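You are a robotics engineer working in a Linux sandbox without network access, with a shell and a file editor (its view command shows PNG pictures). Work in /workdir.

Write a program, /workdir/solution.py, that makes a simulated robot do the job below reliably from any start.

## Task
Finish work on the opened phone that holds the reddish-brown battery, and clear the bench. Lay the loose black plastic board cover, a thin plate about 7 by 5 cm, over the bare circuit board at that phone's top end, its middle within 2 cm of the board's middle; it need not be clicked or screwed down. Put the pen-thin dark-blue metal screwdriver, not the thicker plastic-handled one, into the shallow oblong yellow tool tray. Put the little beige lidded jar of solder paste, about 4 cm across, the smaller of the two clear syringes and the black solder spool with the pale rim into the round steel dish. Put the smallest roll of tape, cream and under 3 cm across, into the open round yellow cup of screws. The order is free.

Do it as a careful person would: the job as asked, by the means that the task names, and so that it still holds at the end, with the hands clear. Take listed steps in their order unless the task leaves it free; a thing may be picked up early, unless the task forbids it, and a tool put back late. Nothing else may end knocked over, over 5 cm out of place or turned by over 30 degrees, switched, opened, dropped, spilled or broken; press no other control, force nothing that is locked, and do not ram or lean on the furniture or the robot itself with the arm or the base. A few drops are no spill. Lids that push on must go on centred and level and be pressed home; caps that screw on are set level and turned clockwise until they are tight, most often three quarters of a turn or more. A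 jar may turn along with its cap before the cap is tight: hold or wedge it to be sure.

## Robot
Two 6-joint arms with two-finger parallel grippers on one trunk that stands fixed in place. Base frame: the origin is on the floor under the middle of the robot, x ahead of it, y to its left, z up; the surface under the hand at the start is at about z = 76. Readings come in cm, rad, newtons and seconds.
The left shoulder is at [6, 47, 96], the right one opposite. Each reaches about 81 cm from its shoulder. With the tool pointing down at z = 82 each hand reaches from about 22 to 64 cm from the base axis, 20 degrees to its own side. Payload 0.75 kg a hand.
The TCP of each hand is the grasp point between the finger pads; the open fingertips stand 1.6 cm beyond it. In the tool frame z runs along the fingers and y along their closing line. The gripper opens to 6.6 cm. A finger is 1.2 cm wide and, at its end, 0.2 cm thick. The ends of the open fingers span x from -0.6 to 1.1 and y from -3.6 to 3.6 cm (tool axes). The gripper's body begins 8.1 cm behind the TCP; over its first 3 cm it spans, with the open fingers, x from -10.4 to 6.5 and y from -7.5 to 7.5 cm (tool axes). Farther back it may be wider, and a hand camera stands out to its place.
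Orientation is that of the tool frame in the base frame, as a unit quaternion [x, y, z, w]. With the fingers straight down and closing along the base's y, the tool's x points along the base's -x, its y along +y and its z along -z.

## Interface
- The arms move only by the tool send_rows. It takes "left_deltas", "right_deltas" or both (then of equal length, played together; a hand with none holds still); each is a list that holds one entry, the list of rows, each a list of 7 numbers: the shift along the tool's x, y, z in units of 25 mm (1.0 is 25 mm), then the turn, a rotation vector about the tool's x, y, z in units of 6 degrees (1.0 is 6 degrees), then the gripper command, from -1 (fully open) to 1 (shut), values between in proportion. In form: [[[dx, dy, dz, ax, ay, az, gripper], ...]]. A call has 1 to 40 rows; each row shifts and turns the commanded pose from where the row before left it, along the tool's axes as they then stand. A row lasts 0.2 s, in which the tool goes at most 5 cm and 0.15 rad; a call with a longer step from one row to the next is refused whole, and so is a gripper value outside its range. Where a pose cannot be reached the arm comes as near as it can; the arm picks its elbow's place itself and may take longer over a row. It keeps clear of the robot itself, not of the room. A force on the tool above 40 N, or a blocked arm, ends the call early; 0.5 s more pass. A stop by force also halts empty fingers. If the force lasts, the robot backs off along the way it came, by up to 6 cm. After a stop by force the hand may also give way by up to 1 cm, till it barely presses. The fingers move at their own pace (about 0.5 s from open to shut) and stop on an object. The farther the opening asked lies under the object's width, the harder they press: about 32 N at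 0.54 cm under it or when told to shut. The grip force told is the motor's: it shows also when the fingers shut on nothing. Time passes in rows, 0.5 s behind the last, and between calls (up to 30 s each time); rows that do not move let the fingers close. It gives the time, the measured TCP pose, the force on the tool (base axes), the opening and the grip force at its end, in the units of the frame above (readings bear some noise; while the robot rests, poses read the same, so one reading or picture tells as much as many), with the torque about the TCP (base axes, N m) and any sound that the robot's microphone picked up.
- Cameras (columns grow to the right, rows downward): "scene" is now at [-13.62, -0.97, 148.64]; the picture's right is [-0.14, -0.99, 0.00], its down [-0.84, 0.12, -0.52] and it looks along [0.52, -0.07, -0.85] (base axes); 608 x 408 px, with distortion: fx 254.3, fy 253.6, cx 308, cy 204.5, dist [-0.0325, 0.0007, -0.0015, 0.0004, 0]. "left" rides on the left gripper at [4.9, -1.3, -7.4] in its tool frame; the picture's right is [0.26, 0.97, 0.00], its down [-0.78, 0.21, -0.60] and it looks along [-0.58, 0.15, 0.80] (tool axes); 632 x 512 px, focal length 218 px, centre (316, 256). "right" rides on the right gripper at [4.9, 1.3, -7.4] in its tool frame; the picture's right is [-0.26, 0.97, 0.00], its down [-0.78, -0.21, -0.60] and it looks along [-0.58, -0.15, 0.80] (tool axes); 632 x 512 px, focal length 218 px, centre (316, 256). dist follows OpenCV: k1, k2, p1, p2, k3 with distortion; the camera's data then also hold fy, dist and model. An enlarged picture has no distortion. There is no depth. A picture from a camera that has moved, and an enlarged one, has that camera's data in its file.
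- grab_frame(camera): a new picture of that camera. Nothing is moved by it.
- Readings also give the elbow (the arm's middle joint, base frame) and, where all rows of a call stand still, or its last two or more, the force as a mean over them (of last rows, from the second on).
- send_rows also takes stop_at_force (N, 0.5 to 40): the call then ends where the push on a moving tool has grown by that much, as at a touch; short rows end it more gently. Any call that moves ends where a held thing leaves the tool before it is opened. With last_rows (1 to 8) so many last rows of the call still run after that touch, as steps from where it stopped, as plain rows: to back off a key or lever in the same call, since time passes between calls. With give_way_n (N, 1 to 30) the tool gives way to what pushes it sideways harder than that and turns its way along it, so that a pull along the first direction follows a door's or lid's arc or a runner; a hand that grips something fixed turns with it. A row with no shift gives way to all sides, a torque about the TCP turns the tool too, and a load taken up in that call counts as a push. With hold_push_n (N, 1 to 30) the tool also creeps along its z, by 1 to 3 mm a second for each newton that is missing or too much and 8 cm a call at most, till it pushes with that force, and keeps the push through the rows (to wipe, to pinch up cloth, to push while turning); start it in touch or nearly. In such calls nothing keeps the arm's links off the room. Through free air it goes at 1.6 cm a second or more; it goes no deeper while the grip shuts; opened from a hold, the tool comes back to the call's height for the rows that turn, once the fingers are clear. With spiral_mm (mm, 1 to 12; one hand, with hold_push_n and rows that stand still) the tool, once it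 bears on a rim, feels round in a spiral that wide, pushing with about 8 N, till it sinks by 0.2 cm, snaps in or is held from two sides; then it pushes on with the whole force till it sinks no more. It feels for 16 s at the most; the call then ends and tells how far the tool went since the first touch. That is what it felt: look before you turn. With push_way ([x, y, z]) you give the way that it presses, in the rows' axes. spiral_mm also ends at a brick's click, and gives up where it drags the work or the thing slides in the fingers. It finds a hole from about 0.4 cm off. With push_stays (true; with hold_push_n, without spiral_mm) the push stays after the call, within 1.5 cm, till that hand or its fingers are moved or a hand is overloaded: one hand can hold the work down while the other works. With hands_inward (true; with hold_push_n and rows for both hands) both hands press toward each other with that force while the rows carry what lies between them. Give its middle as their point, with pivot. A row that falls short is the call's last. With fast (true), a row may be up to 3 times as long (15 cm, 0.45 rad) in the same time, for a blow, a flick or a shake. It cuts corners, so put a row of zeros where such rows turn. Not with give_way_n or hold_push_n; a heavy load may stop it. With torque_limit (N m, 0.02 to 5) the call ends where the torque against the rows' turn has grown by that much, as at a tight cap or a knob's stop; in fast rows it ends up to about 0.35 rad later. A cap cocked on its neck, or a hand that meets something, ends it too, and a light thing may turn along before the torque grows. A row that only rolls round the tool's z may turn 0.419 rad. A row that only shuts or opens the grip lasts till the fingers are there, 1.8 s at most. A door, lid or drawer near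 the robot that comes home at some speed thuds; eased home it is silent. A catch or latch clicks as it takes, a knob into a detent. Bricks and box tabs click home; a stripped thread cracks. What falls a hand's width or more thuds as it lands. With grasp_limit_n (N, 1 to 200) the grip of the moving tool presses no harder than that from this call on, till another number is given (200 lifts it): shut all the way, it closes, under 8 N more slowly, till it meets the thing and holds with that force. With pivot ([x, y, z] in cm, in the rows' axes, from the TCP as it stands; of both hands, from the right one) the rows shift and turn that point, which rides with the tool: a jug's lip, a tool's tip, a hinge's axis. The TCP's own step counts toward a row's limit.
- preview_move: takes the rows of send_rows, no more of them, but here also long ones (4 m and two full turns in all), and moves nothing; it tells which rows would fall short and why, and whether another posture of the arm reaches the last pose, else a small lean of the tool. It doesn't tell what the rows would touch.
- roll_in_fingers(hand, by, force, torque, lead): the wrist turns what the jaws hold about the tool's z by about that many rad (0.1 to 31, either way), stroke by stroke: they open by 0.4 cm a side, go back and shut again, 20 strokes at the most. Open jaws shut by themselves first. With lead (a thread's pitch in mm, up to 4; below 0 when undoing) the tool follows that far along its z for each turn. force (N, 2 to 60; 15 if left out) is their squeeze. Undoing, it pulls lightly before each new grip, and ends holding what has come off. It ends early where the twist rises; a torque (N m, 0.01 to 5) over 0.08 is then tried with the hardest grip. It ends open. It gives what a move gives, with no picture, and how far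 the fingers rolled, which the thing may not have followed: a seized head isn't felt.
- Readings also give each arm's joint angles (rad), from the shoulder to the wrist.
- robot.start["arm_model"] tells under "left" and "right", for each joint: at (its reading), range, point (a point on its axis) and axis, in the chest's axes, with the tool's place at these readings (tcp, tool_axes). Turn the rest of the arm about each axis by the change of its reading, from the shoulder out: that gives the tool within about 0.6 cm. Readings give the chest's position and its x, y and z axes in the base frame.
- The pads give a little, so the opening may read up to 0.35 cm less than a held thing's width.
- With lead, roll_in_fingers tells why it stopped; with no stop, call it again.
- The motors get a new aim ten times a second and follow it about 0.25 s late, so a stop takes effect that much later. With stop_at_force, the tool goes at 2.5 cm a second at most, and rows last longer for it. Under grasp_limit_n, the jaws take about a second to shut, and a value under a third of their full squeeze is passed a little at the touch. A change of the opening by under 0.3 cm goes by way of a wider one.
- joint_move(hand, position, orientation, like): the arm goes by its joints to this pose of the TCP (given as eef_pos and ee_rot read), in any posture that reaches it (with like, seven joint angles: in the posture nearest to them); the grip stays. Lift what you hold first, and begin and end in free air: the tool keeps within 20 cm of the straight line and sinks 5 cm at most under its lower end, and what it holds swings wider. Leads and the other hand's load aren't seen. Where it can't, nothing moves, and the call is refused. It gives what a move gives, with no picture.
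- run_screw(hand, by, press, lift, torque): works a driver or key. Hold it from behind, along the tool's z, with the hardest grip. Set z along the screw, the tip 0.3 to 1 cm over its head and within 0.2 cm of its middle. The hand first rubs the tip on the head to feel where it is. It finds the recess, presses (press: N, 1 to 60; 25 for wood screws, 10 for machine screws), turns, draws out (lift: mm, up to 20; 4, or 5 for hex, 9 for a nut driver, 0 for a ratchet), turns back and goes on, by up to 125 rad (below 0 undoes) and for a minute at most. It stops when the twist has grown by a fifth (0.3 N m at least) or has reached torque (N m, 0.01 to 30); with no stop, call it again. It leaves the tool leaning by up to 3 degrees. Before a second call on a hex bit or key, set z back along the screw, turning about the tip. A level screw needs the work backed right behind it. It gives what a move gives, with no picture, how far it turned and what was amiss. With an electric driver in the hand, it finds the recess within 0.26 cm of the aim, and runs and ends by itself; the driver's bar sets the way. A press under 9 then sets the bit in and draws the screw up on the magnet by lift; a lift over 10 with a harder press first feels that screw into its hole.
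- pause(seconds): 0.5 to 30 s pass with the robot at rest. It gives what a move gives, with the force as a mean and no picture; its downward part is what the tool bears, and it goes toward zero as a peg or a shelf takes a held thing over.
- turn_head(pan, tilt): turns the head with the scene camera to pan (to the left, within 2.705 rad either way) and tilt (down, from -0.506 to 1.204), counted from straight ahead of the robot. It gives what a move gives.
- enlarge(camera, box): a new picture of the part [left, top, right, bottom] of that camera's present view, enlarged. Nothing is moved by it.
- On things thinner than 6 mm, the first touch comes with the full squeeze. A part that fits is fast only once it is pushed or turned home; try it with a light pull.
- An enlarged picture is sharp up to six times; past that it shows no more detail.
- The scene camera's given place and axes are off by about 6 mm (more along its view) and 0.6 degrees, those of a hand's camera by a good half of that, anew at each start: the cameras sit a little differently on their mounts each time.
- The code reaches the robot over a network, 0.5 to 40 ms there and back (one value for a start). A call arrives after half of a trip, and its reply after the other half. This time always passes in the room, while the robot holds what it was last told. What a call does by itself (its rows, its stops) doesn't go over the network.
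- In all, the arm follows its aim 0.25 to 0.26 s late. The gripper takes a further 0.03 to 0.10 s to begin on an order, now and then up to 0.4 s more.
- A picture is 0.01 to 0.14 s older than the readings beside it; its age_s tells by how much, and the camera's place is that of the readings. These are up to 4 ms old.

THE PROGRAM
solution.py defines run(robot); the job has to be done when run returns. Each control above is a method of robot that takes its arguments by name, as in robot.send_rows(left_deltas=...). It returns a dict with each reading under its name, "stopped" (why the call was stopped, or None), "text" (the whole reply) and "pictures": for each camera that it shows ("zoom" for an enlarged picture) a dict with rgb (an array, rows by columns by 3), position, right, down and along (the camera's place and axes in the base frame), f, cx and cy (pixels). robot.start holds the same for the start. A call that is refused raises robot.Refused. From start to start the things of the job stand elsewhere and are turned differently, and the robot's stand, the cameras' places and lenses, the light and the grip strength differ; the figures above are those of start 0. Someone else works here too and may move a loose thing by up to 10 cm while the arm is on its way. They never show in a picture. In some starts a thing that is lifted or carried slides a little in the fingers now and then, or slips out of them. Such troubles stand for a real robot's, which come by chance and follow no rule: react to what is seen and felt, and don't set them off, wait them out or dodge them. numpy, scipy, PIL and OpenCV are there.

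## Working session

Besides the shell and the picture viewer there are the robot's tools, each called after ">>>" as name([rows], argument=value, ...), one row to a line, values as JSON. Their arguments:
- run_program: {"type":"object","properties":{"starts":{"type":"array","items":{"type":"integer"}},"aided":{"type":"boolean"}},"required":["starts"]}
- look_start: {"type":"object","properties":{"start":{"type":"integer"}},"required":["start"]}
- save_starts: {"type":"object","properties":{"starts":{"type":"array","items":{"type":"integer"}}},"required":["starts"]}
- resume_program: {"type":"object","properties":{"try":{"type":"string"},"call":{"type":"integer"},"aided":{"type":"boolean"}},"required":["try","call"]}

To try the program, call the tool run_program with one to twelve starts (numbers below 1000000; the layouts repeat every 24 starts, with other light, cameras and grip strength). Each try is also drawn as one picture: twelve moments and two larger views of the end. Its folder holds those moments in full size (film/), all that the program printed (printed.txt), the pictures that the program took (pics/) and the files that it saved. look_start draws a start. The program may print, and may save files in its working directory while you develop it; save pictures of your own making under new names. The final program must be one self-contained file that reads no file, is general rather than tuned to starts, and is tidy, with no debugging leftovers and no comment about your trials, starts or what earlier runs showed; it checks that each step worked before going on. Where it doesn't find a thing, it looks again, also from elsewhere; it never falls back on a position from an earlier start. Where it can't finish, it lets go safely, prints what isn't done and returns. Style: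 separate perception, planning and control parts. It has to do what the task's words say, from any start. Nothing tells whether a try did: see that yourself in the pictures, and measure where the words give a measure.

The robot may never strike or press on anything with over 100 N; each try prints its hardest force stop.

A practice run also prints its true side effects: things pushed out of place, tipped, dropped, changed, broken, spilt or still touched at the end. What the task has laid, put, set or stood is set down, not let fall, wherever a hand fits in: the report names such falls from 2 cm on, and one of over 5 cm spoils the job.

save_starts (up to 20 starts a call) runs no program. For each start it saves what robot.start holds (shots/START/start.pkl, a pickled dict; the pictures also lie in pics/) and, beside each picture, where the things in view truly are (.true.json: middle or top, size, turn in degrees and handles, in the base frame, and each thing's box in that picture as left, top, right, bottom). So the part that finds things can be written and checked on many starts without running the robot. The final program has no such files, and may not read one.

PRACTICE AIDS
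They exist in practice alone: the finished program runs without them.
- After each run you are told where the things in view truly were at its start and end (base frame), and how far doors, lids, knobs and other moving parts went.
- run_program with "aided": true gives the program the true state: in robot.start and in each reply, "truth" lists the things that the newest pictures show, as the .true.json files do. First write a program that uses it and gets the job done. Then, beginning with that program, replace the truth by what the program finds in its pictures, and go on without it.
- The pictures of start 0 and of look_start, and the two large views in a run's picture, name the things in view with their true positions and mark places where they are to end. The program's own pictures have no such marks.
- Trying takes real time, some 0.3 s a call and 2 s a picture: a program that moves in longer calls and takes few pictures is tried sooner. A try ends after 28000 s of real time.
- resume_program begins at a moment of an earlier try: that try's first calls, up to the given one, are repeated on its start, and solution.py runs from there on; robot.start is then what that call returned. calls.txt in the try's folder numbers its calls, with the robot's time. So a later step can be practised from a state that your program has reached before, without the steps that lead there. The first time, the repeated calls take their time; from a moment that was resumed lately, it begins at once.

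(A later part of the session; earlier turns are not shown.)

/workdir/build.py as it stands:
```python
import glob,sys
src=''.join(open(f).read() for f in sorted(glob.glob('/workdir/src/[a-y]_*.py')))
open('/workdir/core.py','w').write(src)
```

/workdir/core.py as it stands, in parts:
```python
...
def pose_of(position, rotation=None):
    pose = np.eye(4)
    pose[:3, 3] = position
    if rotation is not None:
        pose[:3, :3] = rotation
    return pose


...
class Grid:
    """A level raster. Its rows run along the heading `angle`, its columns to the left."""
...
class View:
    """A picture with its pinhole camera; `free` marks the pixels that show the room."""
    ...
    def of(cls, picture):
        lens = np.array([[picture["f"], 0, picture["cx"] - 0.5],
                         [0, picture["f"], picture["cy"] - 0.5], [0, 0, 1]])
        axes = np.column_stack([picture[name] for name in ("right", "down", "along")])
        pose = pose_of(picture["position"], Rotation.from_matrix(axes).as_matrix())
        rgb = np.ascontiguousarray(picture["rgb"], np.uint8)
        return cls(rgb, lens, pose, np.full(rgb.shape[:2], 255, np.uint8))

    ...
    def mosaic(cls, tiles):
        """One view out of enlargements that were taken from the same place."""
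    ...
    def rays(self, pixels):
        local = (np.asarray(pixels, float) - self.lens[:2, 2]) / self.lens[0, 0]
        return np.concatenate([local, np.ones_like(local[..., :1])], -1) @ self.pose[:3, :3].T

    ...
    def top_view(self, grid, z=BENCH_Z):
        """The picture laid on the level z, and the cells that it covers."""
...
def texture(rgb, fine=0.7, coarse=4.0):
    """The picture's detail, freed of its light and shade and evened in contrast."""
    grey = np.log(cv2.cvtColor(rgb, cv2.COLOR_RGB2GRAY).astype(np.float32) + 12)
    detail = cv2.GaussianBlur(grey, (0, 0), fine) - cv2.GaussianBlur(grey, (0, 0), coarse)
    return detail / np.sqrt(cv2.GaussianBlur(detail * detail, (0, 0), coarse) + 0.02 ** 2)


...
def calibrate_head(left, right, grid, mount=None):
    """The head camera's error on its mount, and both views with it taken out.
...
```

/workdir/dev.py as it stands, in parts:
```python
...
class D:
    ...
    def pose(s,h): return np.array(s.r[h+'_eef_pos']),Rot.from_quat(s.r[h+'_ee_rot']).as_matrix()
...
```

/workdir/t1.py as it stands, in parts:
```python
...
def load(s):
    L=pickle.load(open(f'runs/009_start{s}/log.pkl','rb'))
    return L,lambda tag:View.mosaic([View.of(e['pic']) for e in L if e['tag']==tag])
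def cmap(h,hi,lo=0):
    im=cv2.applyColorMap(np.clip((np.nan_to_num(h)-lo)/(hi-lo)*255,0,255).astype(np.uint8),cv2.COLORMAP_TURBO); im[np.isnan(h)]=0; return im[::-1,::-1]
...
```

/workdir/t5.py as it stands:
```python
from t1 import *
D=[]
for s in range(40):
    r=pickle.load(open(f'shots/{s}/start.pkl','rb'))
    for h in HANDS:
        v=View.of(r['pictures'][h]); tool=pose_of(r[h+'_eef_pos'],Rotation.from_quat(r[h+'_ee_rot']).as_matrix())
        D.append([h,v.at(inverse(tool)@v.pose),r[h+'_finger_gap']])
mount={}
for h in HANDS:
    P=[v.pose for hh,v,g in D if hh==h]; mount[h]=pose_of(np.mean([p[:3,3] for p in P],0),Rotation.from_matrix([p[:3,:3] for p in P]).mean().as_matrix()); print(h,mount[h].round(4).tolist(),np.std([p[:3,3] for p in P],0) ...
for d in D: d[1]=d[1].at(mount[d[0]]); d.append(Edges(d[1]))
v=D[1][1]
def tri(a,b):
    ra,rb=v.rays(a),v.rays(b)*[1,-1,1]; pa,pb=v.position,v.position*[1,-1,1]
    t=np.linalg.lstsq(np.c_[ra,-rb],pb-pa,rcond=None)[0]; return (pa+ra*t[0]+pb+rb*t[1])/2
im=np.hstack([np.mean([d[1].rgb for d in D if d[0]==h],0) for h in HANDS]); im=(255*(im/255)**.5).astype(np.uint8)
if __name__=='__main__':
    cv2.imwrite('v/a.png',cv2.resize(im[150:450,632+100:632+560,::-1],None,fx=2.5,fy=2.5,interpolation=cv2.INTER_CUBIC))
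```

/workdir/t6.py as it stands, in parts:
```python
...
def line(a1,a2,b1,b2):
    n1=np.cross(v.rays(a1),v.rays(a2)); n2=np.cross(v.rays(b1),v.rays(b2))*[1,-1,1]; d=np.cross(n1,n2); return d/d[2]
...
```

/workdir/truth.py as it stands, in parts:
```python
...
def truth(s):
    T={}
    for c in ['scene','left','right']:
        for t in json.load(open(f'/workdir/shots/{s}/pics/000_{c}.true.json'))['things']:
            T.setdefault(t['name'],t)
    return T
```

```bash
cd /workdir && cat src/c_edges.py src/d_hand.py && cat dev.py t1.py truth.py && cat solution.py
```

```text
class Edges:
    """Scores lines in space by the colour steps that a view shows across them."""

    def __init__(self, view, blur=0.9):
        self.view = view
        smooth = cv2.GaussianBlur(np.sqrt(view.rgb.astype(np.float32) + 4), (0, 0), blur)
        self.steps = [cv2.Sobel(smooth, cv2.CV_32F, *order, scale=blur / 8) * (view.free > 0)[..., None]
                      for order in ((1, 0), (0, 1))]

    def strength(self, pieces):
        """Mean edge strength (0 to 1) of short pieces, given as (..., count, 2 ends, 3)."""
        ends = self.view.project(pieces).astype(np.float32)
        middle, along = ends.mean(-2), ends[..., 1, :] - ends[..., 0, :]
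        along /= np.linalg.norm(along, axis=-1, keepdims=True) + 1e-9
        where = middle.reshape(-1, middle.shape[-2], 2)
        right, down = (cv2.remap(step, where, None, cv2.INTER_LINEAR).reshape(*middle.shape[:-1], 3)
                       for step in self.steps)
        across = np.linalg.norm(right * along[..., 1:] - down * along[..., :1], axis=-1)
        lengthwise = np.linalg.norm(right * along[..., :1] + down * along[..., 1:], axis=-1)
        clean = np.maximum(across - lengthwise, 0)
        return (clean / (clean + 0.5)).mean(-1)


def pieces_of(corners, spacing=0.15):
    """A line through the corners, cut into short pieces."""
    cut = []
    for start, end in zip(corners[:-1], corners[1:]):
        count = int(np.ceil(np.linalg.norm(np.subtract(end, start)) / spacing))
        points = np.linspace(start, end, count + 1)
        cut.append(np.stack([points[:-1], points[1:]], 1))
    return np.concatenate(cut)


def climb(score, reach, step):
    """The parameters within `reach` of zero with the best score: a raster, then finer ones."""
    best, reach, step = np.zeros(len(reach)), np.array(reach, float), np.array(step, float)
    for _ in range(4):
        axes = [np.arange(-round(far / by), round(far / by) + 1) * by for far, by in zip(reach, step)]
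        trials = best + np.stack(np.meshgrid(*axes, indexing="ij"), -1).reshape(-1, len(best))
        scores = np.concatenate([score(part) for part in np.array_split(trials, len(trials) // 500 + 1)])
        best = trials[np.argmax(scores)]
        reach, step = np.minimum(reach, step), step / 2
    return best, scores.max()


# ======================================================================================
# Perception: the hand cameras
# ======================================================================================

# What a hand camera sees of the finger on the tool's +y side when the fingers are shut:
# up its outer edge to the tip, along the tip, and back down its inner edge.
FINGER_OUTLINE = np.array([[1.23, 1.46, -0.78], [0.93, -0.03, 1.40],
                           [-0.13, 0.02, 1.58], [-1.15, 0.29, -1.31]])


def finger_outlines(gap):
    one = FINGER_OUTLINE + [0, gap / 2, 0]
    return one, one * [1, -1, 1]


def calibrate_hand_camera(view, tool, gap):
    """The camera's true pose in the tool frame, from where its view shows the fingers."""
    mount = inverse(tool) @ view.pose
    edges = Edges(view.at(mount))
    pieces = np.concatenate([pieces_of(outline, 0.08) for outline in finger_outlines(gap)])
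    shift, strength = climb(lambda trials: edges.strength(pieces + trials[:, None, None]),
                            reach=[0.9, 0.9, 1.0], step=[0.09, 0.09, 0.125])
    return shifted(mount, -shift), strength


def without_fingers(view, mount, gap):
    """The hand view with the fingers and the gripper's rail masked."""
    free = view.free.copy()
    for outline in finger_outlines(gap):
        outer, apex, kink, inner = view.at(mount).project(outline)
        corners = np.array([apex + 12 * (outer - apex), apex, kink, kink + 12 * (inner - kink)])
        cv2.fillPoly(free, [np.rint(corners).astype(np.int32)], 0)
    free[int(0.85 * len(free)):] = 0
    return replace(view, free=cv2.erode(free, np.ones((7, 7), np.uint8)))


def register(view, survey, sure):
    """The hand view at its camera's true pose in the survey's frame; None if it won't match.

    `sure` tells that the pose which the view comes with is already good to some millimetres.
    """
    above = view.position[2] - BENCH_Z
    middle = view.hit(view.lens[:2, 2] * [1, 0.6])
    half = np.clip(above, 10, 20)
    fine = max(0.055, above / 260)
    passes = [(1.5 * fine, 9, 14, (6, 3, 1.5)), (fine, 4, 11, (1.5, 0.8, 0.5))]
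    if not sure:
        passes.insert(0, (2.5 * fine, 24, 12, (30, 15, 8, 4, 2)))
    spread = np.array([1.0, 1.0, 1.0, 0.06, 0.06, 0.06])
    for step, reach, stride, scales in passes:
        grid = Grid(middle, (half + reach * step,) * 2, step)
        here, there = match_patches(survey.view, view, grid, 10, reach, stride, 0.5)
        heights = survey.seen_height(here)
        keep = heights < 2.5
        if keep.sum() < 20:
            return None
        bare = heights[keep] < 0.2
        points = survey.view.slide(here[keep], BENCH_Z + np.where(bare, 0, heights[keep]))
        pixels, trust = view.project(there[keep]), np.where(bare, 1, 0.4)[:, None]

        def misfit(error):
            return trust * (view.at(nudged(view.pose, error)).project(points) - pixels)

        error = robust_fit(misfit, spread, scales)
        agreeing = np.sum(np.linalg.norm(misfit(error), axis=1) < 0.8)
        view = view.at(nudged(view.pose, error))
    register.info = (int(keep.sum()), int(bare.sum()), int(agreeing))
    return view if agreeing >= max(20, 0.3 * keep.sum()) else None


import numpy as np, pickle, os, time, cv2
from scipy.spatial.transform import Rotation as Rot
DOWN=np.diag([-1.,1,-1])
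def rz(d): return Rot.from_euler('z',d,degrees=True).as_matrix()
def ry(d): return Rot.from_euler('y',d,degrees=True).as_matrix()
def rx(d): return Rot.from_euler('x',d,degrees=True).as_matrix()
def rows_between(p0,R0,p1,R1,grip,step=3.0,astep=0.12):
    rv=Rot.from_matrix(R0.T@R1).as_rotvec()
    n=int(max(1,np.ceil(np.linalg.norm(p1-p0)/step),np.ceil(np.linalg.norm(rv)/astep)))
    rows=[];R=R0
    for i in range(n):
        d=R.T@((p1-p0)/n)
        rows.append([*(d/2.5),*(np.degrees(rv/n)/6),grip])
        R=R@Rot.from_rotvec(rv/n).as_matrix()
    return [[float(v) for v in r] for r in rows]
class D:
    verbose=False
    def __init__(s,robot):
        s.robot=robot; s.r=robot.start; s.log=[]; s.g={'left':-1,'right':-1}; s.cmd={h:s.pose(h) for h in s.g}
    def pose(s,h): return np.array(s.r[h+'_eef_pos']),Rot.from_quat(s.r[h+'_ee_rot']).as_matrix()
    def go(s,h,p,R=DOWN,g=None,step=3.0,**k):
        if g is not None: s.g[h]=g
        p0,R0=s.cmd[h]; s.cmd[h]=(np.array(p,float),R)
        s.r=r=s.robot.send_rows(**{h+'_deltas':[rows_between(p0,R0,np.array(p,float),R,s.g[h],step)]},**k)
        e=np.degrees(Rot.from_matrix(s.pose(h)[1]@R.T).as_rotvec()).round(1)
        if s.verbose: print('GO',h,np.round(p,2),'->',r[h+'_eef_pos'],e,r[h+'_ft_force'],r[h+'_finger_gap'],r['t'],r['stopped'])
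    def hold(s,h,n=1):
        s.r=r=s.robot.send_rows(**{h+'_deltas':[[[0,0,0,0,0,0,s.g[h]]]*n]}); s.rep(h,'hold%d'%n)
    def rep(s,h,tag):
        r=s.r; p,R=s.cmd[h]
        if s.verbose: print('  ',tag,(s.pose(h)[0]-p).round(2),np.degrees(Rot.from_matrix(s.pose(h)[1]@R.T).as_rotvec()).round(1),r[h+'_ft_force'],r['t'],r[h+'_joint angles'])
    def shot(s,tag,cam,box=None):
        z=s.robot.grab_frame(camera=cam) if box is None else s.robot.enlarge(camera=cam,box=[int(round(b)) for b in box])
        p=z['pictures'][cam if box is None else 'zoom']
        s.log.append(dict(tag=tag,cam=cam,pic=p,r={k:v for k,v in s.r.items() if k not in('pictures',)},truth=z.get('truth')))
        return p
    def save(s): pickle.dump(s.log,open('log.pkl','wb'))
def proj(p,X):
    X=np.asarray(X,float)-p['position']; z=X@p['along']
    return np.stack([p['cx']+p['f']*(X@p['right'])/z,p['cy']+p['f']*(X@p['down'])/z],-1)
def rectify(p,o,u,v,w,h,res):
    a,b=np.meshgrid(np.arange(int(w/res))*res,np.arange(int(h/res))*res)
    X=np.asarray(o)+a[...,None]*np.asarray(u)+b[...,None]*np.asarray(v)
    q=proj(p,X).astype(np.float32)
    return cv2.remap(p['rgb'],q[...,0],q[...,1],cv2.INTER_CUBIC)
class Kin:
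    def __init__(s,m,base=np.array([0,0,96.])):
        k=[0,1,3,4,5,6]
        s.at=np.array(m['at'])[k]; s.lim=np.array(m['range'])[k]; s.pt=np.array(m['point'])[k]+base
        s.ax=np.array(m['axis'])[k]; s.ax/=np.linalg.norm(s.ax,axis=1)[:,None]
        s.tcp=np.array(m['tcp'])+base; s.R=Rot.from_matrix(np.array(m['tool_axes']).T).as_matrix()
    def fk(s,q,jac=False):
        R=np.eye(3);t=np.zeros(3);P=[];A=[]
        for a,p,d in zip(s.ax,s.pt,q-s.at):
            P.append(R@p+t);A.append(R@a)
            Q=cv2.Rodrigues(a*d)[0]; t=t+R@(p-Q@p); R=R@Q
        x=R@s.tcp+t
        if not jac: return x,R@s.R
        A=np.array(A);P=np.array(P)
        return x,R@s.R,np.vstack([np.cross(A,x-P).T,A.T])
    def ik(s,p,R,q):
        q=q.copy()
        for i in range(30):
            x,Q,J=s.fk(q,True); e=np.r_[p-x,cv2.Rodrigues(R@Q.T)[0].ravel()]
            if np.abs(e).max()<1e-6: break
            d=np.linalg.solve(J,e); q+=d*min(1,0.3/np.abs(d).max())
        return q
def joints(r,h): return np.array(r[h+'_joint angles'])[[0,1,3,4,5,6]]
import build, pickle, time, sys
from core import *
np.set_printoptions(precision=3,suppress=True,linewidth=160)
def load(s):
    L=pickle.load(open(f'runs/009_start{s}/log.pkl','rb'))
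    return L,lambda tag:View.mosaic([View.of(e['pic']) for e in L if e['tag']==tag])
def cmap(h,hi,lo=0):
    im=cv2.applyColorMap(np.clip((np.nan_to_num(h)-lo)/(hi-lo)*255,0,255).astype(np.uint8),cv2.COLORMAP_TURBO); im[np.isnan(h)]=0; return im[::-1,::-1]
if __name__=='__main__':
  for s in (0,3,7,15):
    L,V=load(s); a,b=V('bench0'),V('bench1'); t=time.time()
    g=Grid((43.5,0),(21.5,30),0.06)
    m,(a2,b2)=calibrate_head(a,b,g); print(s,m[:3],np.degrees(m[3:]),time.time()-t,a2.position-b2.position)
    base=a2.position-b2.position; g=Grid((43.5,0),(21.5,30),0.06,np.arctan2(base[1],base[0])-np.pi/2)
    h=stereo_heights(a2,b2,g,22); print(time.time()-t, np.isnan(h).mean())
    cv2.imwrite(f'v/h{s}.png',cmap(h,4,-0.5))
import json,glob,pickle
def truth(s):
    T={}
    for c in ['scene','left','right']:
        for t in json.load(open(f'/workdir/shots/{s}/pics/000_{c}.true.json'))['things']:
            T.setdefault(t['name'],t)
    return T
import sys; sys.path.insert(0,'/workdir')
from dev import *
def run(robot):
    d=D(robot); t0=time.time()
    d.go('left',[20,20,106],rz(-40)@DOWN); d.go('left',[3,26,104],rz(-98)@DOWN)
    d.go('right',[20,-20,106],rz(40)@DOWN); d.go('right',[3,-26,104],rz(98)@DOWN)
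    def cover(tag,X,nx,ny):
        sc=d.shot(tag+'_full','scene'); u=proj(sc,X)
        lo=np.maximum(u.min(0),0); hi=np.minimum(u.max(0),[608,408]); s=(hi-lo)/[nx,ny]
        for i in range(nx):
            for j in range(ny):
                a=np.maximum(lo+s*[i,j]-3,0); b=np.minimum(lo+s*[i+1,j+1]+3,[608,408])
                p=d.shot(tag,'scene',[*a,*b])
        return p['rgb'].shape,p['f']
    B=np.array([[x,y,76] for x in (22,65) for y in (-30,30)])
    for k,pan in enumerate((0.55,-0.55)):
        d.r=robot.turn_head(pan=pan,tilt=0.93); o=cover(f'bench{k}',B,2,2)
    for s,c in enumerate((0.62,0,-0.62)):
        X=np.array([[-20+70*np.cos(e)*np.cos(c+a),70*np.cos(e)*np.sin(c+a),150-70*np.sin(e)] for a in (-.35,0,.35) for e in (0.25,0.9)])
        for k,dp in enumerate((0.45,-0.45)):
            d.r=robot.turn_head(pan=c+dp,tilt=0.62); o=cover(f'room{s}{k}',X,2,2)
    pickle.dump(robot.start,open('start.pkl','wb'))
    d.save()
```

View /workdir/start0/pics/000_scene.png

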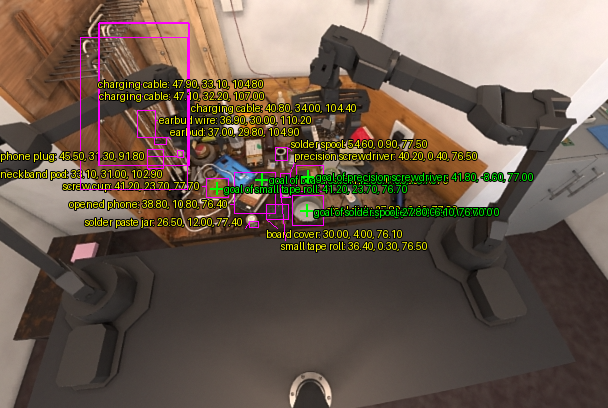

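```bash
cd /workdir && cat > t9.py <<'E'
from t1 import *
L,V=load(0); a,b=V('bench0'),V('bench1')
g=Grid((43.5,0),(21.5,30),0.06)
m,(a2,b2)=calibrate_head(a,b,g)
g=Grid((45,3),(23,30),0.04)
im,_=a2.top_view(g,76.5)
cv2.imwrite('v/top0.png',im[::-1,::-1,::-1])
print(im.shape,a2.position,b2.position, a.rgb.shape)
from truth import truth
for k,t in truth(0).items(): print(k,{a:b for a,b in t.items() if a not in('name','box')})
E
python3 t9.py | cut -c1-260
```

```text
(1151, 1501, 3) [-15.079   3.769 149.182] [-14.79   -3.304 149.182] (780, 1049, 3)
board cover {'centre': [30.0, 4.0, 76.1], 'size': [7.0, 5.0, 0.2], 'yaw': -90.0, 'tilt': 0, 'foot_top_z': [76.0, 76.2]}
opened phone {'centre': [38.8, 10.8, 76.4], 'size': [7.5, 16.3, 0.7], 'yaw': -125.0, 'tilt': 0, 'foot_top_z': [76.0, 76.8]}
solder paste jar {'centre': [26.5, 12.0, 77.4], 'size': [3.1, 3.1, 2.9], 'yaw': -90.0, 'tilt': 0, 'foot_top_z': [76.0, 78.9]}
steel dish {'centre': [27.8, -6.1, 77.8], 'size': [10.0, 10.0, 3.5], 'yaw': -167.0, 'tilt': 0, 'foot_top_z': [76.0, 79.5]}
precision screwdriver {'centre': [40.2, 0.4, 76.5], 'size': [1.0, 10.5, 1.0], 'yaw': 68.0, 'tilt': 1, 'foot_top_z': [75.9, 77.0]}
tool tray {'centre': [41.8, -8.6, 76.7], 'size': [8.0, 10.0, 1.4], 'yaw': -90.0, 'tilt': 0, 'foot_top_z': [76.0, 77.4]}
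solder spool {'centre': [54.6, 0.9, 77.5], 'size': [5.1, 5.0, 2.9], 'yaw': -90.0, 'tilt': 0, 'foot_top_z': [76.0, 78.9]}
small tape roll {'centre': [36.4, 0.3, 76.5], 'size': [2.7, 2.7, 1.1], 'yaw': -89.0, 'tilt': 0, 'foot_top_z': [76.0, 77.1]}
screw cup {'centre': [41.2, 23.7, 77.7], 'size': [6.7, 6.7, 3.4], 'yaw': -90.0, 'tilt': 0, 'foot_top_z': [76.0, 79.4]}
earbud {'centre': [37.0, 29.8, 104.9], 'size': [2.6, 1.7, 2.0], 'yaw': -92.0, 'tilt': 15, 'foot_top_z': [103.5, 106.3]}
neckband pod {'centre': [33.1, 31.0, 102.9], 'size': [1.2, 5.6, 0.9], 'yaw': 138.0, 'tilt': 88, 'foot_top_z': [100.1, 105.8]}
earbud wire {'centre': [36.9, 30.0, 110.2], 'corners': [[36.9, 30.3, 106.1], [36.9, 30.3, 106.1], [36.8, 30.0, 114.4], [37.0, 30.0, 109.0]], 'top_z': 114.4}
charging cable {'centre': [40.8, 34.0, 104.4], 'corners': [[42.7, 34.0, 123.8], [42.7, 34.0, 123.8], [38.7, 34.0, 87.2], [38.7, 34.0, 87.2]], 'top_z': 126.7}
phone plug {'centre': [45.5, 31.3, 91.8], 'size': [1.0, 3.3, 0.6], 'yaw': 116.0, 'tilt': 93, 'foot_top_z': [90.2, 93.5]}
```

View /workdir/v/top0.png

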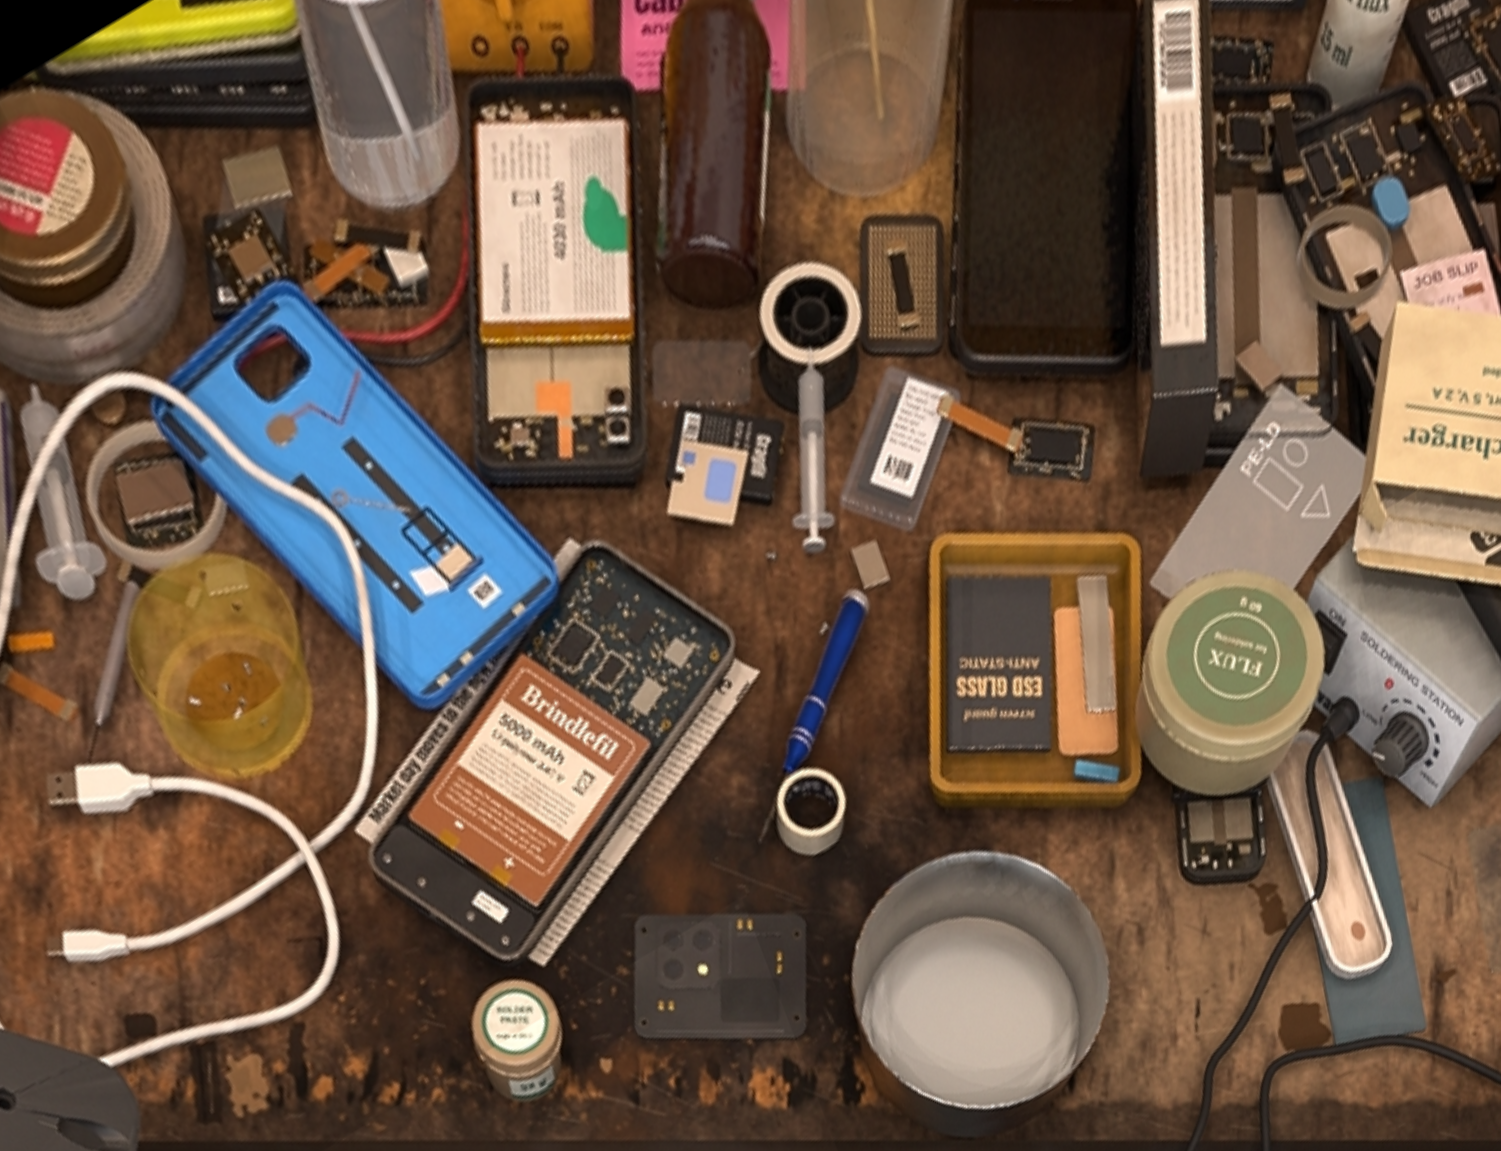

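```bash
cd /workdir && cat t7.py; echo ------; cat t8.py; echo -----; cat t6.py | head -50; ls runs; python3 - <<'E'
import pickle
S=pickle.load(open('runs/010_start2/start.pkl','rb'))
print(S.keys()); print(S['arm_model']['left']); print(S['arm_model']['right'])
E
```

```text
from t1 import *
Rm={'left':np.array([[0.2563,-0.7757,-0.5767],[0.9666,0.2057,0.1529],[0,-0.5966,0.8025]]),'right':np.array([[-0.2563,-0.7757,-0.5767],[0.9666,-0.2057,-0.1529],[0,-0.5966,0.8025]])}
M={h:pose_of([4.85,s*1.3,-7.4],Rotation.from_matrix(Rm[h]).as_matrix()) for h,s in (('left',-1),('right',1))}
V=np.array([[0.558,5.651,0.452],[0.197,3.875,3.036],[-1.062,3.937,3.256],[-2.263,4.253,-0.176]])
C=np.array([4.85,0,-7.4])
def pcs(V,gap):
    out=[]
    for a,b,n in zip(V[:-1],V[1:],(30,12,30)):
        p=np.linspace(a,b,n+1); out.append(np.stack([p[:-1],p[1:]],1))
    P=np.concatenate(out)+[0,gap/2-3.3,0]; return np.concatenate([P,P*[1,-1,1]])
for run in ('009_start0','009_start3','009_start7','009_start15'):
    L=pickle.load(open(f'runs/{run}/log.pkl','rb'))
    D=[(Edges(View.of(e['pic']).at(M['right'])),e['r']['right_finger_gap']) for e in L if e['tag']=='hand' and e['cam']=='right']
    out=[]
    for k in (0.8,0.83,0.86,0.89,0.92):
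        W=C+k*(V-C); PP=[pcs(W,g) for E,g in D]
        b,s=climb(lambda t:E0.strength(PP[0]+t[:,None,None,:]),[.7,.7,.7],[.1,.1,.14]) if (E0:=D[0][0]) else 0
        b2,s=climb(lambda t:np.mean([E.strength(P+b+t[:,None,None,:]) for (E,g),P in zip(D,PP)],0),[.15,.15,.2],[.05,.05,.07]); out.append((k,(b+b2).round(2).tolist(),round(float(s),3)))
    print(run,out)
for k in (0.83,0.86): print(C+k*(V-C))
------
from t1 import *
class S:
    def __init__(s,a,g,h): s.view=a; s.g=g; s.h=h
    def seen_height(s,p): return s.g.sample(s.h,p)
def tool(r,h): return pose_of(r[h+'_eef_pos'],Rotation.from_quat(r[h+'_ee_rot']).as_matrix())
for s in (0,3,7,15):
    L,V=load(s); a,b=V('bench0'),V('bench1')
    m,(a,b)=calibrate_head(a,b,Grid((43.5,0),(21.5,30),0.06))
    base=a.position-b.position; g=Grid((43.5,0),(21.5,30),0.06,np.arctan2(base[1],base[0])-np.pi/2)
    sv=S(a,g,stereo_heights(a,b,g,22)); r0=pickle.load(open(f'shots/{s}/start.pkl','rb'))
    mounts={}; given={}
    for h in HANDS:
        v=View.of(r0['pictures'][h]); given[h]=inverse(tool(r0,h))@v.pose
        mounts[h],st=calibrate_hand_camera(v,tool(r0,h),r0[h+'_finger_gap']); print(s,h,mounts[h][:3,3]-given[h][:3,3],st)
    for e in L:
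        if e['tag']!='hand': continue
        h=e['cam']; v=View.of(e['pic']); T=v.pose@inverse(given[h]); t=time.time()
        v=without_fingers(v.at(T@mounts[h]),mounts[h],e['r'][h+'_finger_gap'])
        w=register(v,sv,False)
        if w is None: print('fail',register.info); continue
        Tt=w.pose@inverse(mounts[h])
        if s in(0,7): print(h[0],T[:3,3].round(1),register.info,'d',(Tt[:3,3]-T[:3,3]).round(2),'rotW',np.degrees(turn_vector(Tt[:3,:3]@T[:3,:3].T)).round(1),'rotT',np.degrees(turn_vector(T[:3,:3].T@Tt[:3,:3])).round(1),round(time.time()-t,1))
-----
from t5 import *
M={h:pose_of([4.85,s*1.3,-7.4],mount[h][:3,:3]) for h,s in (('left',-1),('right',1))}
for d in D: d[3].view=d[1]=d[1].at(M[d[0]])
v=D[1][1]
A=tri((396,195),(240,232)); K=tri((398,214),(249,245)); print(A,K)
def onplane(px,y): r=v.rays(px); return v.position+r*(y-v.position[1])/r[1]
def line(a1,a2,b1,b2):
    n1=np.cross(v.rays(a1),v.rays(a2)); n2=np.cross(v.rays(b1),v.rays(b2))*[1,-1,1]; d=np.cross(n1,n2); return d/d[2]
F=K-3.5*line((398,214),(508,406),(249,245),(210,430)); T=A-2.5*line((396,195),(560,211),(240,232),(100,315)); print(F,T)
V=np.array([T,A,K,F])
def pcs(V,gap):
    out=[]
    for a,b,n in zip(V[:-1],V[1:],(30,12,30)):
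        p=np.linspace(a,b,n+1); out.append(np.stack([p[:-1],p[1:]],1))
    P=np.concatenate(out)+[0,gap/2-3.3,0]; return np.concatenate([P,P*[1,-1,1]])
for it in range(4):
    S=[];sc=[]
    for h,vv,g,E in D:
        P=pcs(V,g); b,s=climb(lambda t:E.strength(P+t[:,None,None,:]),[.7,.7,.7],[.07,.07,.1]); S.append(b); sc.append(s)
    S=np.array(S); sc=np.array(sc); mu=np.median(S,0); print('mu',mu,'sd',S.std(0),'score',sc.mean(),sc.min(), 'L/R',np.median(S[::2],0),np.median(S[1::2],0))
    V=V+mu; S-=mu
    def f(x):
        W=V+x.reshape(4,3)*0.03
        return -np.mean([d[3].strength((pcs(W,d[2])+t)[None])[0] for d,t in zip(D,S)])+1e-4*x@x
    r=optimize.minimize(f,np.zeros(12),method='L-BFGS-B',options=dict(eps=0.15,maxiter=25)); V=V+r.x.reshape(4,3)*0.03; print(V,-r.fun)
print(np.sort(sc).round(2)); print(np.abs(S).max(0))
ims=[]
for i in np.argsort(sc)[[0,1,2,40]]:
    h,vv,g,E=D[i]; im=cv2.resize((255*(vv.rgb/255.)**.6).astype(np.uint8),None,fx=1.5,fy=1.5)
    for u in vv.project(pcs(V,g)+S[i])[::3,0]: cv2.circle(im,tuple(np.rint(u*1.5+.25).astype(int)),1,(0,255,0),-1)
    ims.append(im[240:560,170:800])
cv2.imwrite('v/a.png',np.vstack([np.hstack(ims[:2]),np.hstack(ims[2:])])[...,::-1])
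003_start3
004_start1
005_start1
005_start6
006_start1
007_start2
007_start4
008_start2
009_start0
009_start15
009_start3
009_start7
010_start11
010_start13
010_start2
010_start23
010_start27
010_start31
010_start35
010_start8
dict_keys(['stopped', 'text', 't', 'left_eef_pos', 'left_ee_rot', 'left_ft_force', 'left_wrist_torque', 'left_finger_gap', 'left_gripper_force', 'left_joint angles', 'left_elbow', 'right_eef_pos', 'right_ee_rot', 'right_ft_force', 'right_wrist_torque', 'right_finger_gap', 'right_gripper_force', 'right_joint angles', 'right_elbow', 'chest position', 'chest axes', 'head pan, tilt', 'pictures', 'arm_model'])
{'at': [0.87319, 0.11048, 0.0, 1.50901, 0.00384, 1.53432, 0.87127], 'range': [[-3.05433, 3.05433], [-1.81514, 1.22173], [0.0, 0.0], [0.03491, 3.10669], [-3.05433, 3.05433], [-1.8326, 2.19911], [-3.05433, 3.05433]], 'point': [[6.0, 47.0, -4.8], [6.0, 47.0, 0.0], [6.0, 47.0, 0.0], [11.93, 39.93, 29.16], [24.76, 24.62, 28.19], [31.18, 16.97, 27.7], [31.06, 17.04, 17.23]], 'axis': [[0.0, 0.0, -1.0], [0.7664, 0.6424, 0.0], [0.0, 0.0, 0.0], [0.7664, 0.6424, 0.0], [-0.6416, 0.7655, 0.0487], [0.7662, 0.6425, -0.0039], [0.0108, -0.0068, 0.9999]], 'slides': [False, False, False, False, False, False, False], 'tcp': [30.97, 17.1, 7.73], 'tool_axes': [[-0.9999, 0.0009, 0.01], [0.001, 1.0, 0.0068], [-0.01, 0.0068, -0.9999]]}
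{'at': [1.06954, 0.3927, 0.0, 1.00496, -0.00105, 1.75667, 1.06936], 'range': [[-3.05433, 3.05433], [-1.81514, 1.22173], [0.0, 0.0], [0.03491, 3.10669], [-3.05433, 3.05433], [-1.8326, 2.19911], [-3.05433, 3.05433]], 'point': [[6.0, -47.0, -4.81], [6.0, -47.0, 0.0], [6.0, -47.0, 0.0], [14.16, -32.11, 25.44], [23.63, -14.83, 28.88], [28.36, -6.19, 30.61], [28.31, -6.31, 20.13]], 'axis': [[0.0, 0.0, 1.0], [-0.8769, 0.4806, 0.0], [0.0, 0.0, 0.0], [-0.8769, 0.4806, 0.0], [0.4734, 0.8638, 0.1723], [-0.8769, 0.4807, -0.001], [-0.0052, -0.0116, -0.9999]], 'slides': [False, False, False, False, False, False, False], 'tcp': [28.27, -6.42, 10.63], 'tool_axes': [[-1.0, 0.001, 0.0044], [0.0009, 0.9999, -0.0116], [-0.0044, -0.0116, -0.9999]]}
```

```bash
cd /workdir && cat > d10.py <<'E'
from t1 import *
STARTS=(2,8,11,13,23,27,31,35)
def load10(s):
    L=pickle.load(open(f'runs/010_start{s}/log.pkl','rb'))
    return L,lambda tag:View.mosaic([View.of(e['pic']) for e in L if e['tag']==tag])
E
python3 - <<'E'
from d10 import *
L,V=load10(27)
ims=[]
for s in range(3):
    row=[]
    for k in range(2):
        v=V(f'room{s}{k}'); print(v.rgb.shape,v.lens[0,0],v.position)
        im=np.zeros((420,620,3),np.uint8); r=cv2.resize(v.rgb,None,fx=.5,fy=.5,interpolation=cv2.INTER_AREA)[:420,:620]; im[:r.shape[0],:r.shape[1]]=r; row.append(im)
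    ims.append(np.hstack(row))
cv2.imwrite('v/a.png',np.vstack(ims)[...,::-1])
E
```

```text
(781, 897, 3) 738.1 [-16.25   8.11 151.97]
(783, 898, 3) 739.3 [-11.57   1.55 151.97]
(784, 906, 3) 743.8 [-12.36   4.01 151.97]
(783, 894, 3) 739.3 [-12.36  -4.03 151.97]
(784, 908, 3) 743.8 [-11.58  -1.57 151.97]
(779, 887, 3) 733.3 [-16.24  -8.11 151.97]
```

View /workdir/v/a.png

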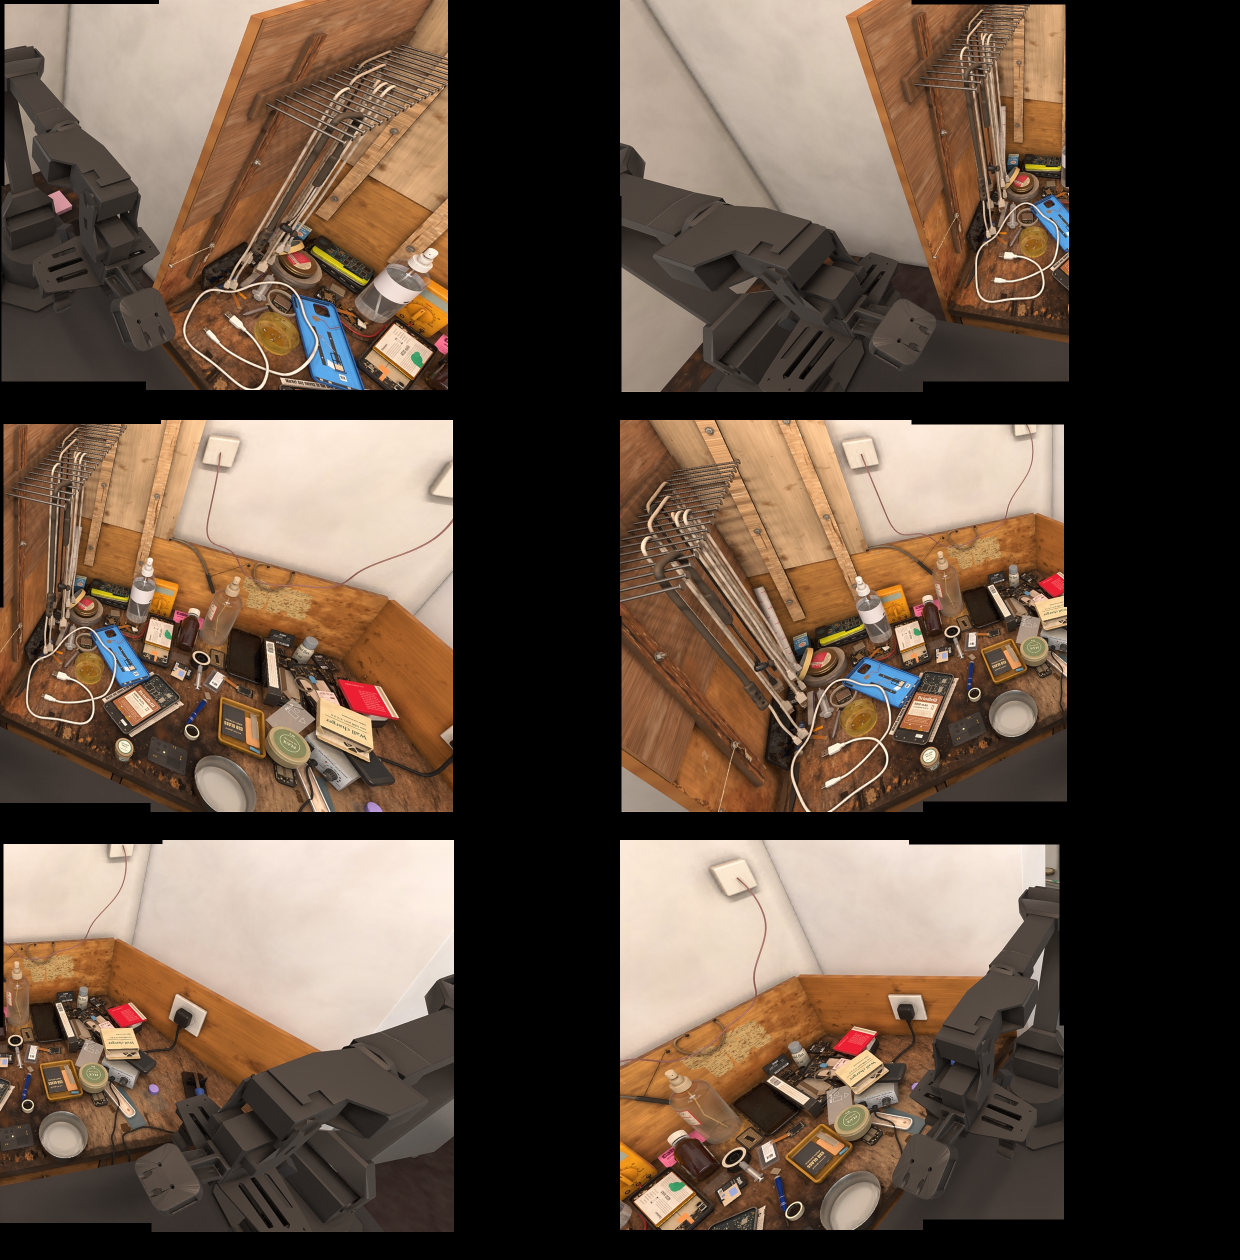

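```bash
cd /workdir && cat > t10.py <<'E'
from d10 import *
def disparities(one, other, seen_one, seen_other, least, count, mode):
    pictures=[np.pad(np.clip(128+45*texture(rgb,0.6,6.0),0,255).astype(np.uint8),((0,0),(count+max(least,0),8))) for rgb in (one,other)]
    matcher=cv2.StereoSGBM_create(minDisparity=least,numDisparities=count,blockSize=5,P1=400,P2=3200,disp12MaxDiff=1,preFilterCap=63,uniquenessRatio=12,speckleWindowSize=120,speckleRange=1,mode=mode)
    shift=(matcher.compute(*pictures)[:,count+max(least,0):-8]/16).astype(np.float32)
    sure=(shift>=least)&seen_one
    one,other=texture(one),texture(other)
    rows,columns=np.indices(one.shape,np.float32)
    mean=lambda l:cv2.GaussianBlur(l,(0,0),2.5)
    slope=cv2.Sobel(one,cv2.CV_32F,1,0,scale=1/8)
    moved=cv2.remap(other,columns-shift,rows,cv2.INTER_CUBIC)
    sure&=cv2.remap(cv2.erode(seen_other.astype(np.uint8),np.ones((9,9),np.uint8)),columns-shift,rows,cv2.INTER_NEAREST)>0
    sure&=mean(one*moved)>0.7*np.sqrt(mean(one*one)*mean(moved*moved))
    sure&=mean(slope*slope)>0.004
    return np.where(sure,shift,np.nan)
def room_points(left,right,focal=600):
    across=right.position-left.position; base=np.linalg.norm(across); across/=base
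    along=left.pose[:3,2]+right.pose[:3,2]; along-=across*(along@across); along/=np.linalg.norm(along)
    axes=np.column_stack([across,np.cross(along,across),along])
    size=(int(1.4*focal),int(1.2*focal)); lens=np.array([[focal,0,size[0]/2],[0,focal,size[1]/2],[0,0,1]])
    out=[]
    for v in (left,right):
        w=lens@axes.T@v.pose[:3,:3]@np.linalg.inv(v.lens)
        out.append(View(cv2.warpPerspective(v.rgb,w,size),lens,pose_of(v.position,axes),cv2.warpPerspective(v.free,w,size)))
    least=int(focal*base/150); count=16*int((focal*base/35-least)/16+1)
    d=disparities(out[0].rgb,out[1].rgb,out[0].free==255,out[1].free==255,least,count,cv2.STEREO_SGBM_MODE_SGBM)
    r,c=np.nonzero(np.isfinite(d))
    P=left.position+out[0].rays(np.column_stack([c,r]))*(focal*base/d[r,c])[:,None]
    return P,out[0],d,(r,c)
if __name__=='__main__':
  s=int(sys.argv[1])
  L,V=load10(s); ims=[]; PP=[]
  for k in range(3):
    a,b=V(f'room{k}0'),V(f'room{k}1'); t=time.time()
    try: m,(a,b)=calibrate_head(a,b,Grid((43.5,0),(21.5,30),0.1)); print(m)
    except Trouble as e: print(e); continue
    P,v,d,(r,c)=room_points(a,b); print(time.time()-t,len(P)); PP.append(P)
    h=np.full(d.shape,np.nan); h[r,c]=P[:,2]-76
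    ims.append(np.vstack([v.rgb[...,::-1],cmap(h,50,-3)[::-1,::-1]]))
  cv2.imwrite('v/a.png',cv2.resize(np.hstack(ims),None,fx=.7,fy=.7,interpolation=cv2.INTER_AREA))
  pickle.dump(PP,open(f'v/P{s}.pkl','wb'))
E
python3 t10.py 27
```

```text
[ 0.011  0.302 -0.814 -0.01  -0.004  0.005]
0.9388713836669922 154583
[ 0.089  0.459 -0.705 -0.01  -0.005  0.007]
1.0764963626861572 198245
[ 0.105  0.254 -0.583 -0.011 -0.005  0.006]
0.7065260410308838 145624
```

View /workdir/v/a.png

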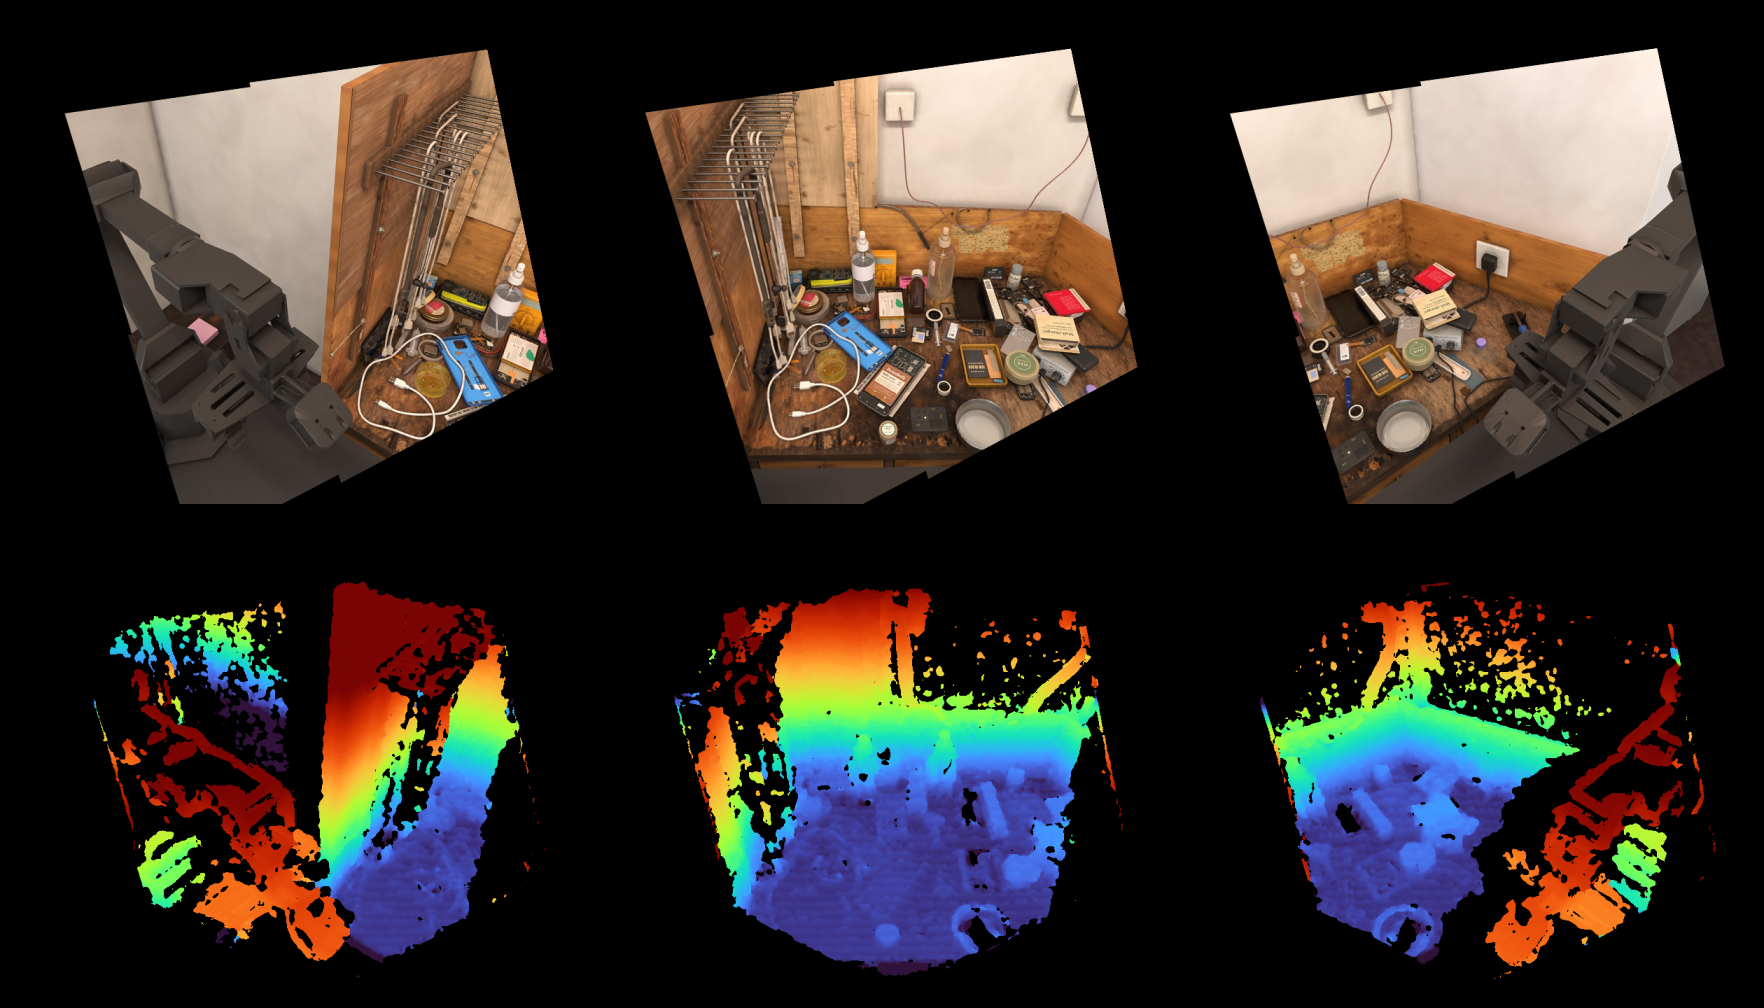

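```bash
cd /workdir && cat > t11.py <<'E'
from d10 import *
from truth import truth
s=int(sys.argv[1]); PP=pickle.load(open(f'v/P{s}.pkl','rb'))
T=truth(s)
ims=[]
for lo,hi in ((79,86),(86,98),(98,112),(112,135)):
    im=np.full((500,700,3),255,np.uint8)
    px=lambda P:np.column_stack([(50-P[:,1])*7,(82-P[:,0])*7]).astype(int)
    for x in range(20,81,10): cv2.line(im,(0,(82-x)*7),(700,(82-x)*7),(220,220,220))
    for y in range(-50,51,10): cv2.line(im,((50-y)*7,0),((50-y)*7,500),(220,220,220))
    for P,c in zip(PP,((255,0,0),(0,140,0),(0,0,255))):
        Q=P[(P[:,2]>lo)&(P[:,2]<hi)]; u=px(Q); u=u[(u[:,0]>=0)&(u[:,0]<700)&(u[:,1]>=0)&(u[:,1]<500)]
        im[u[:,1],u[:,0]]=c
    for n,t in T.items():
        if lo-3<t['centre'][2]<hi+3: cv2.circle(im,tuple(px(np.array([t['centre']]))[0].tolist()),4,(0,0,0),1)
    cv2.putText(im,f'{lo}-{hi}',(10,20),0,.6,(0,0,0)); ims.append(im)
cv2.imwrite('v/a.png',np.vstack([np.hstack(ims[:2]),np.hstack(ims[2:])]))
E
python3 t11.py 27
```

```text
(no output)
```

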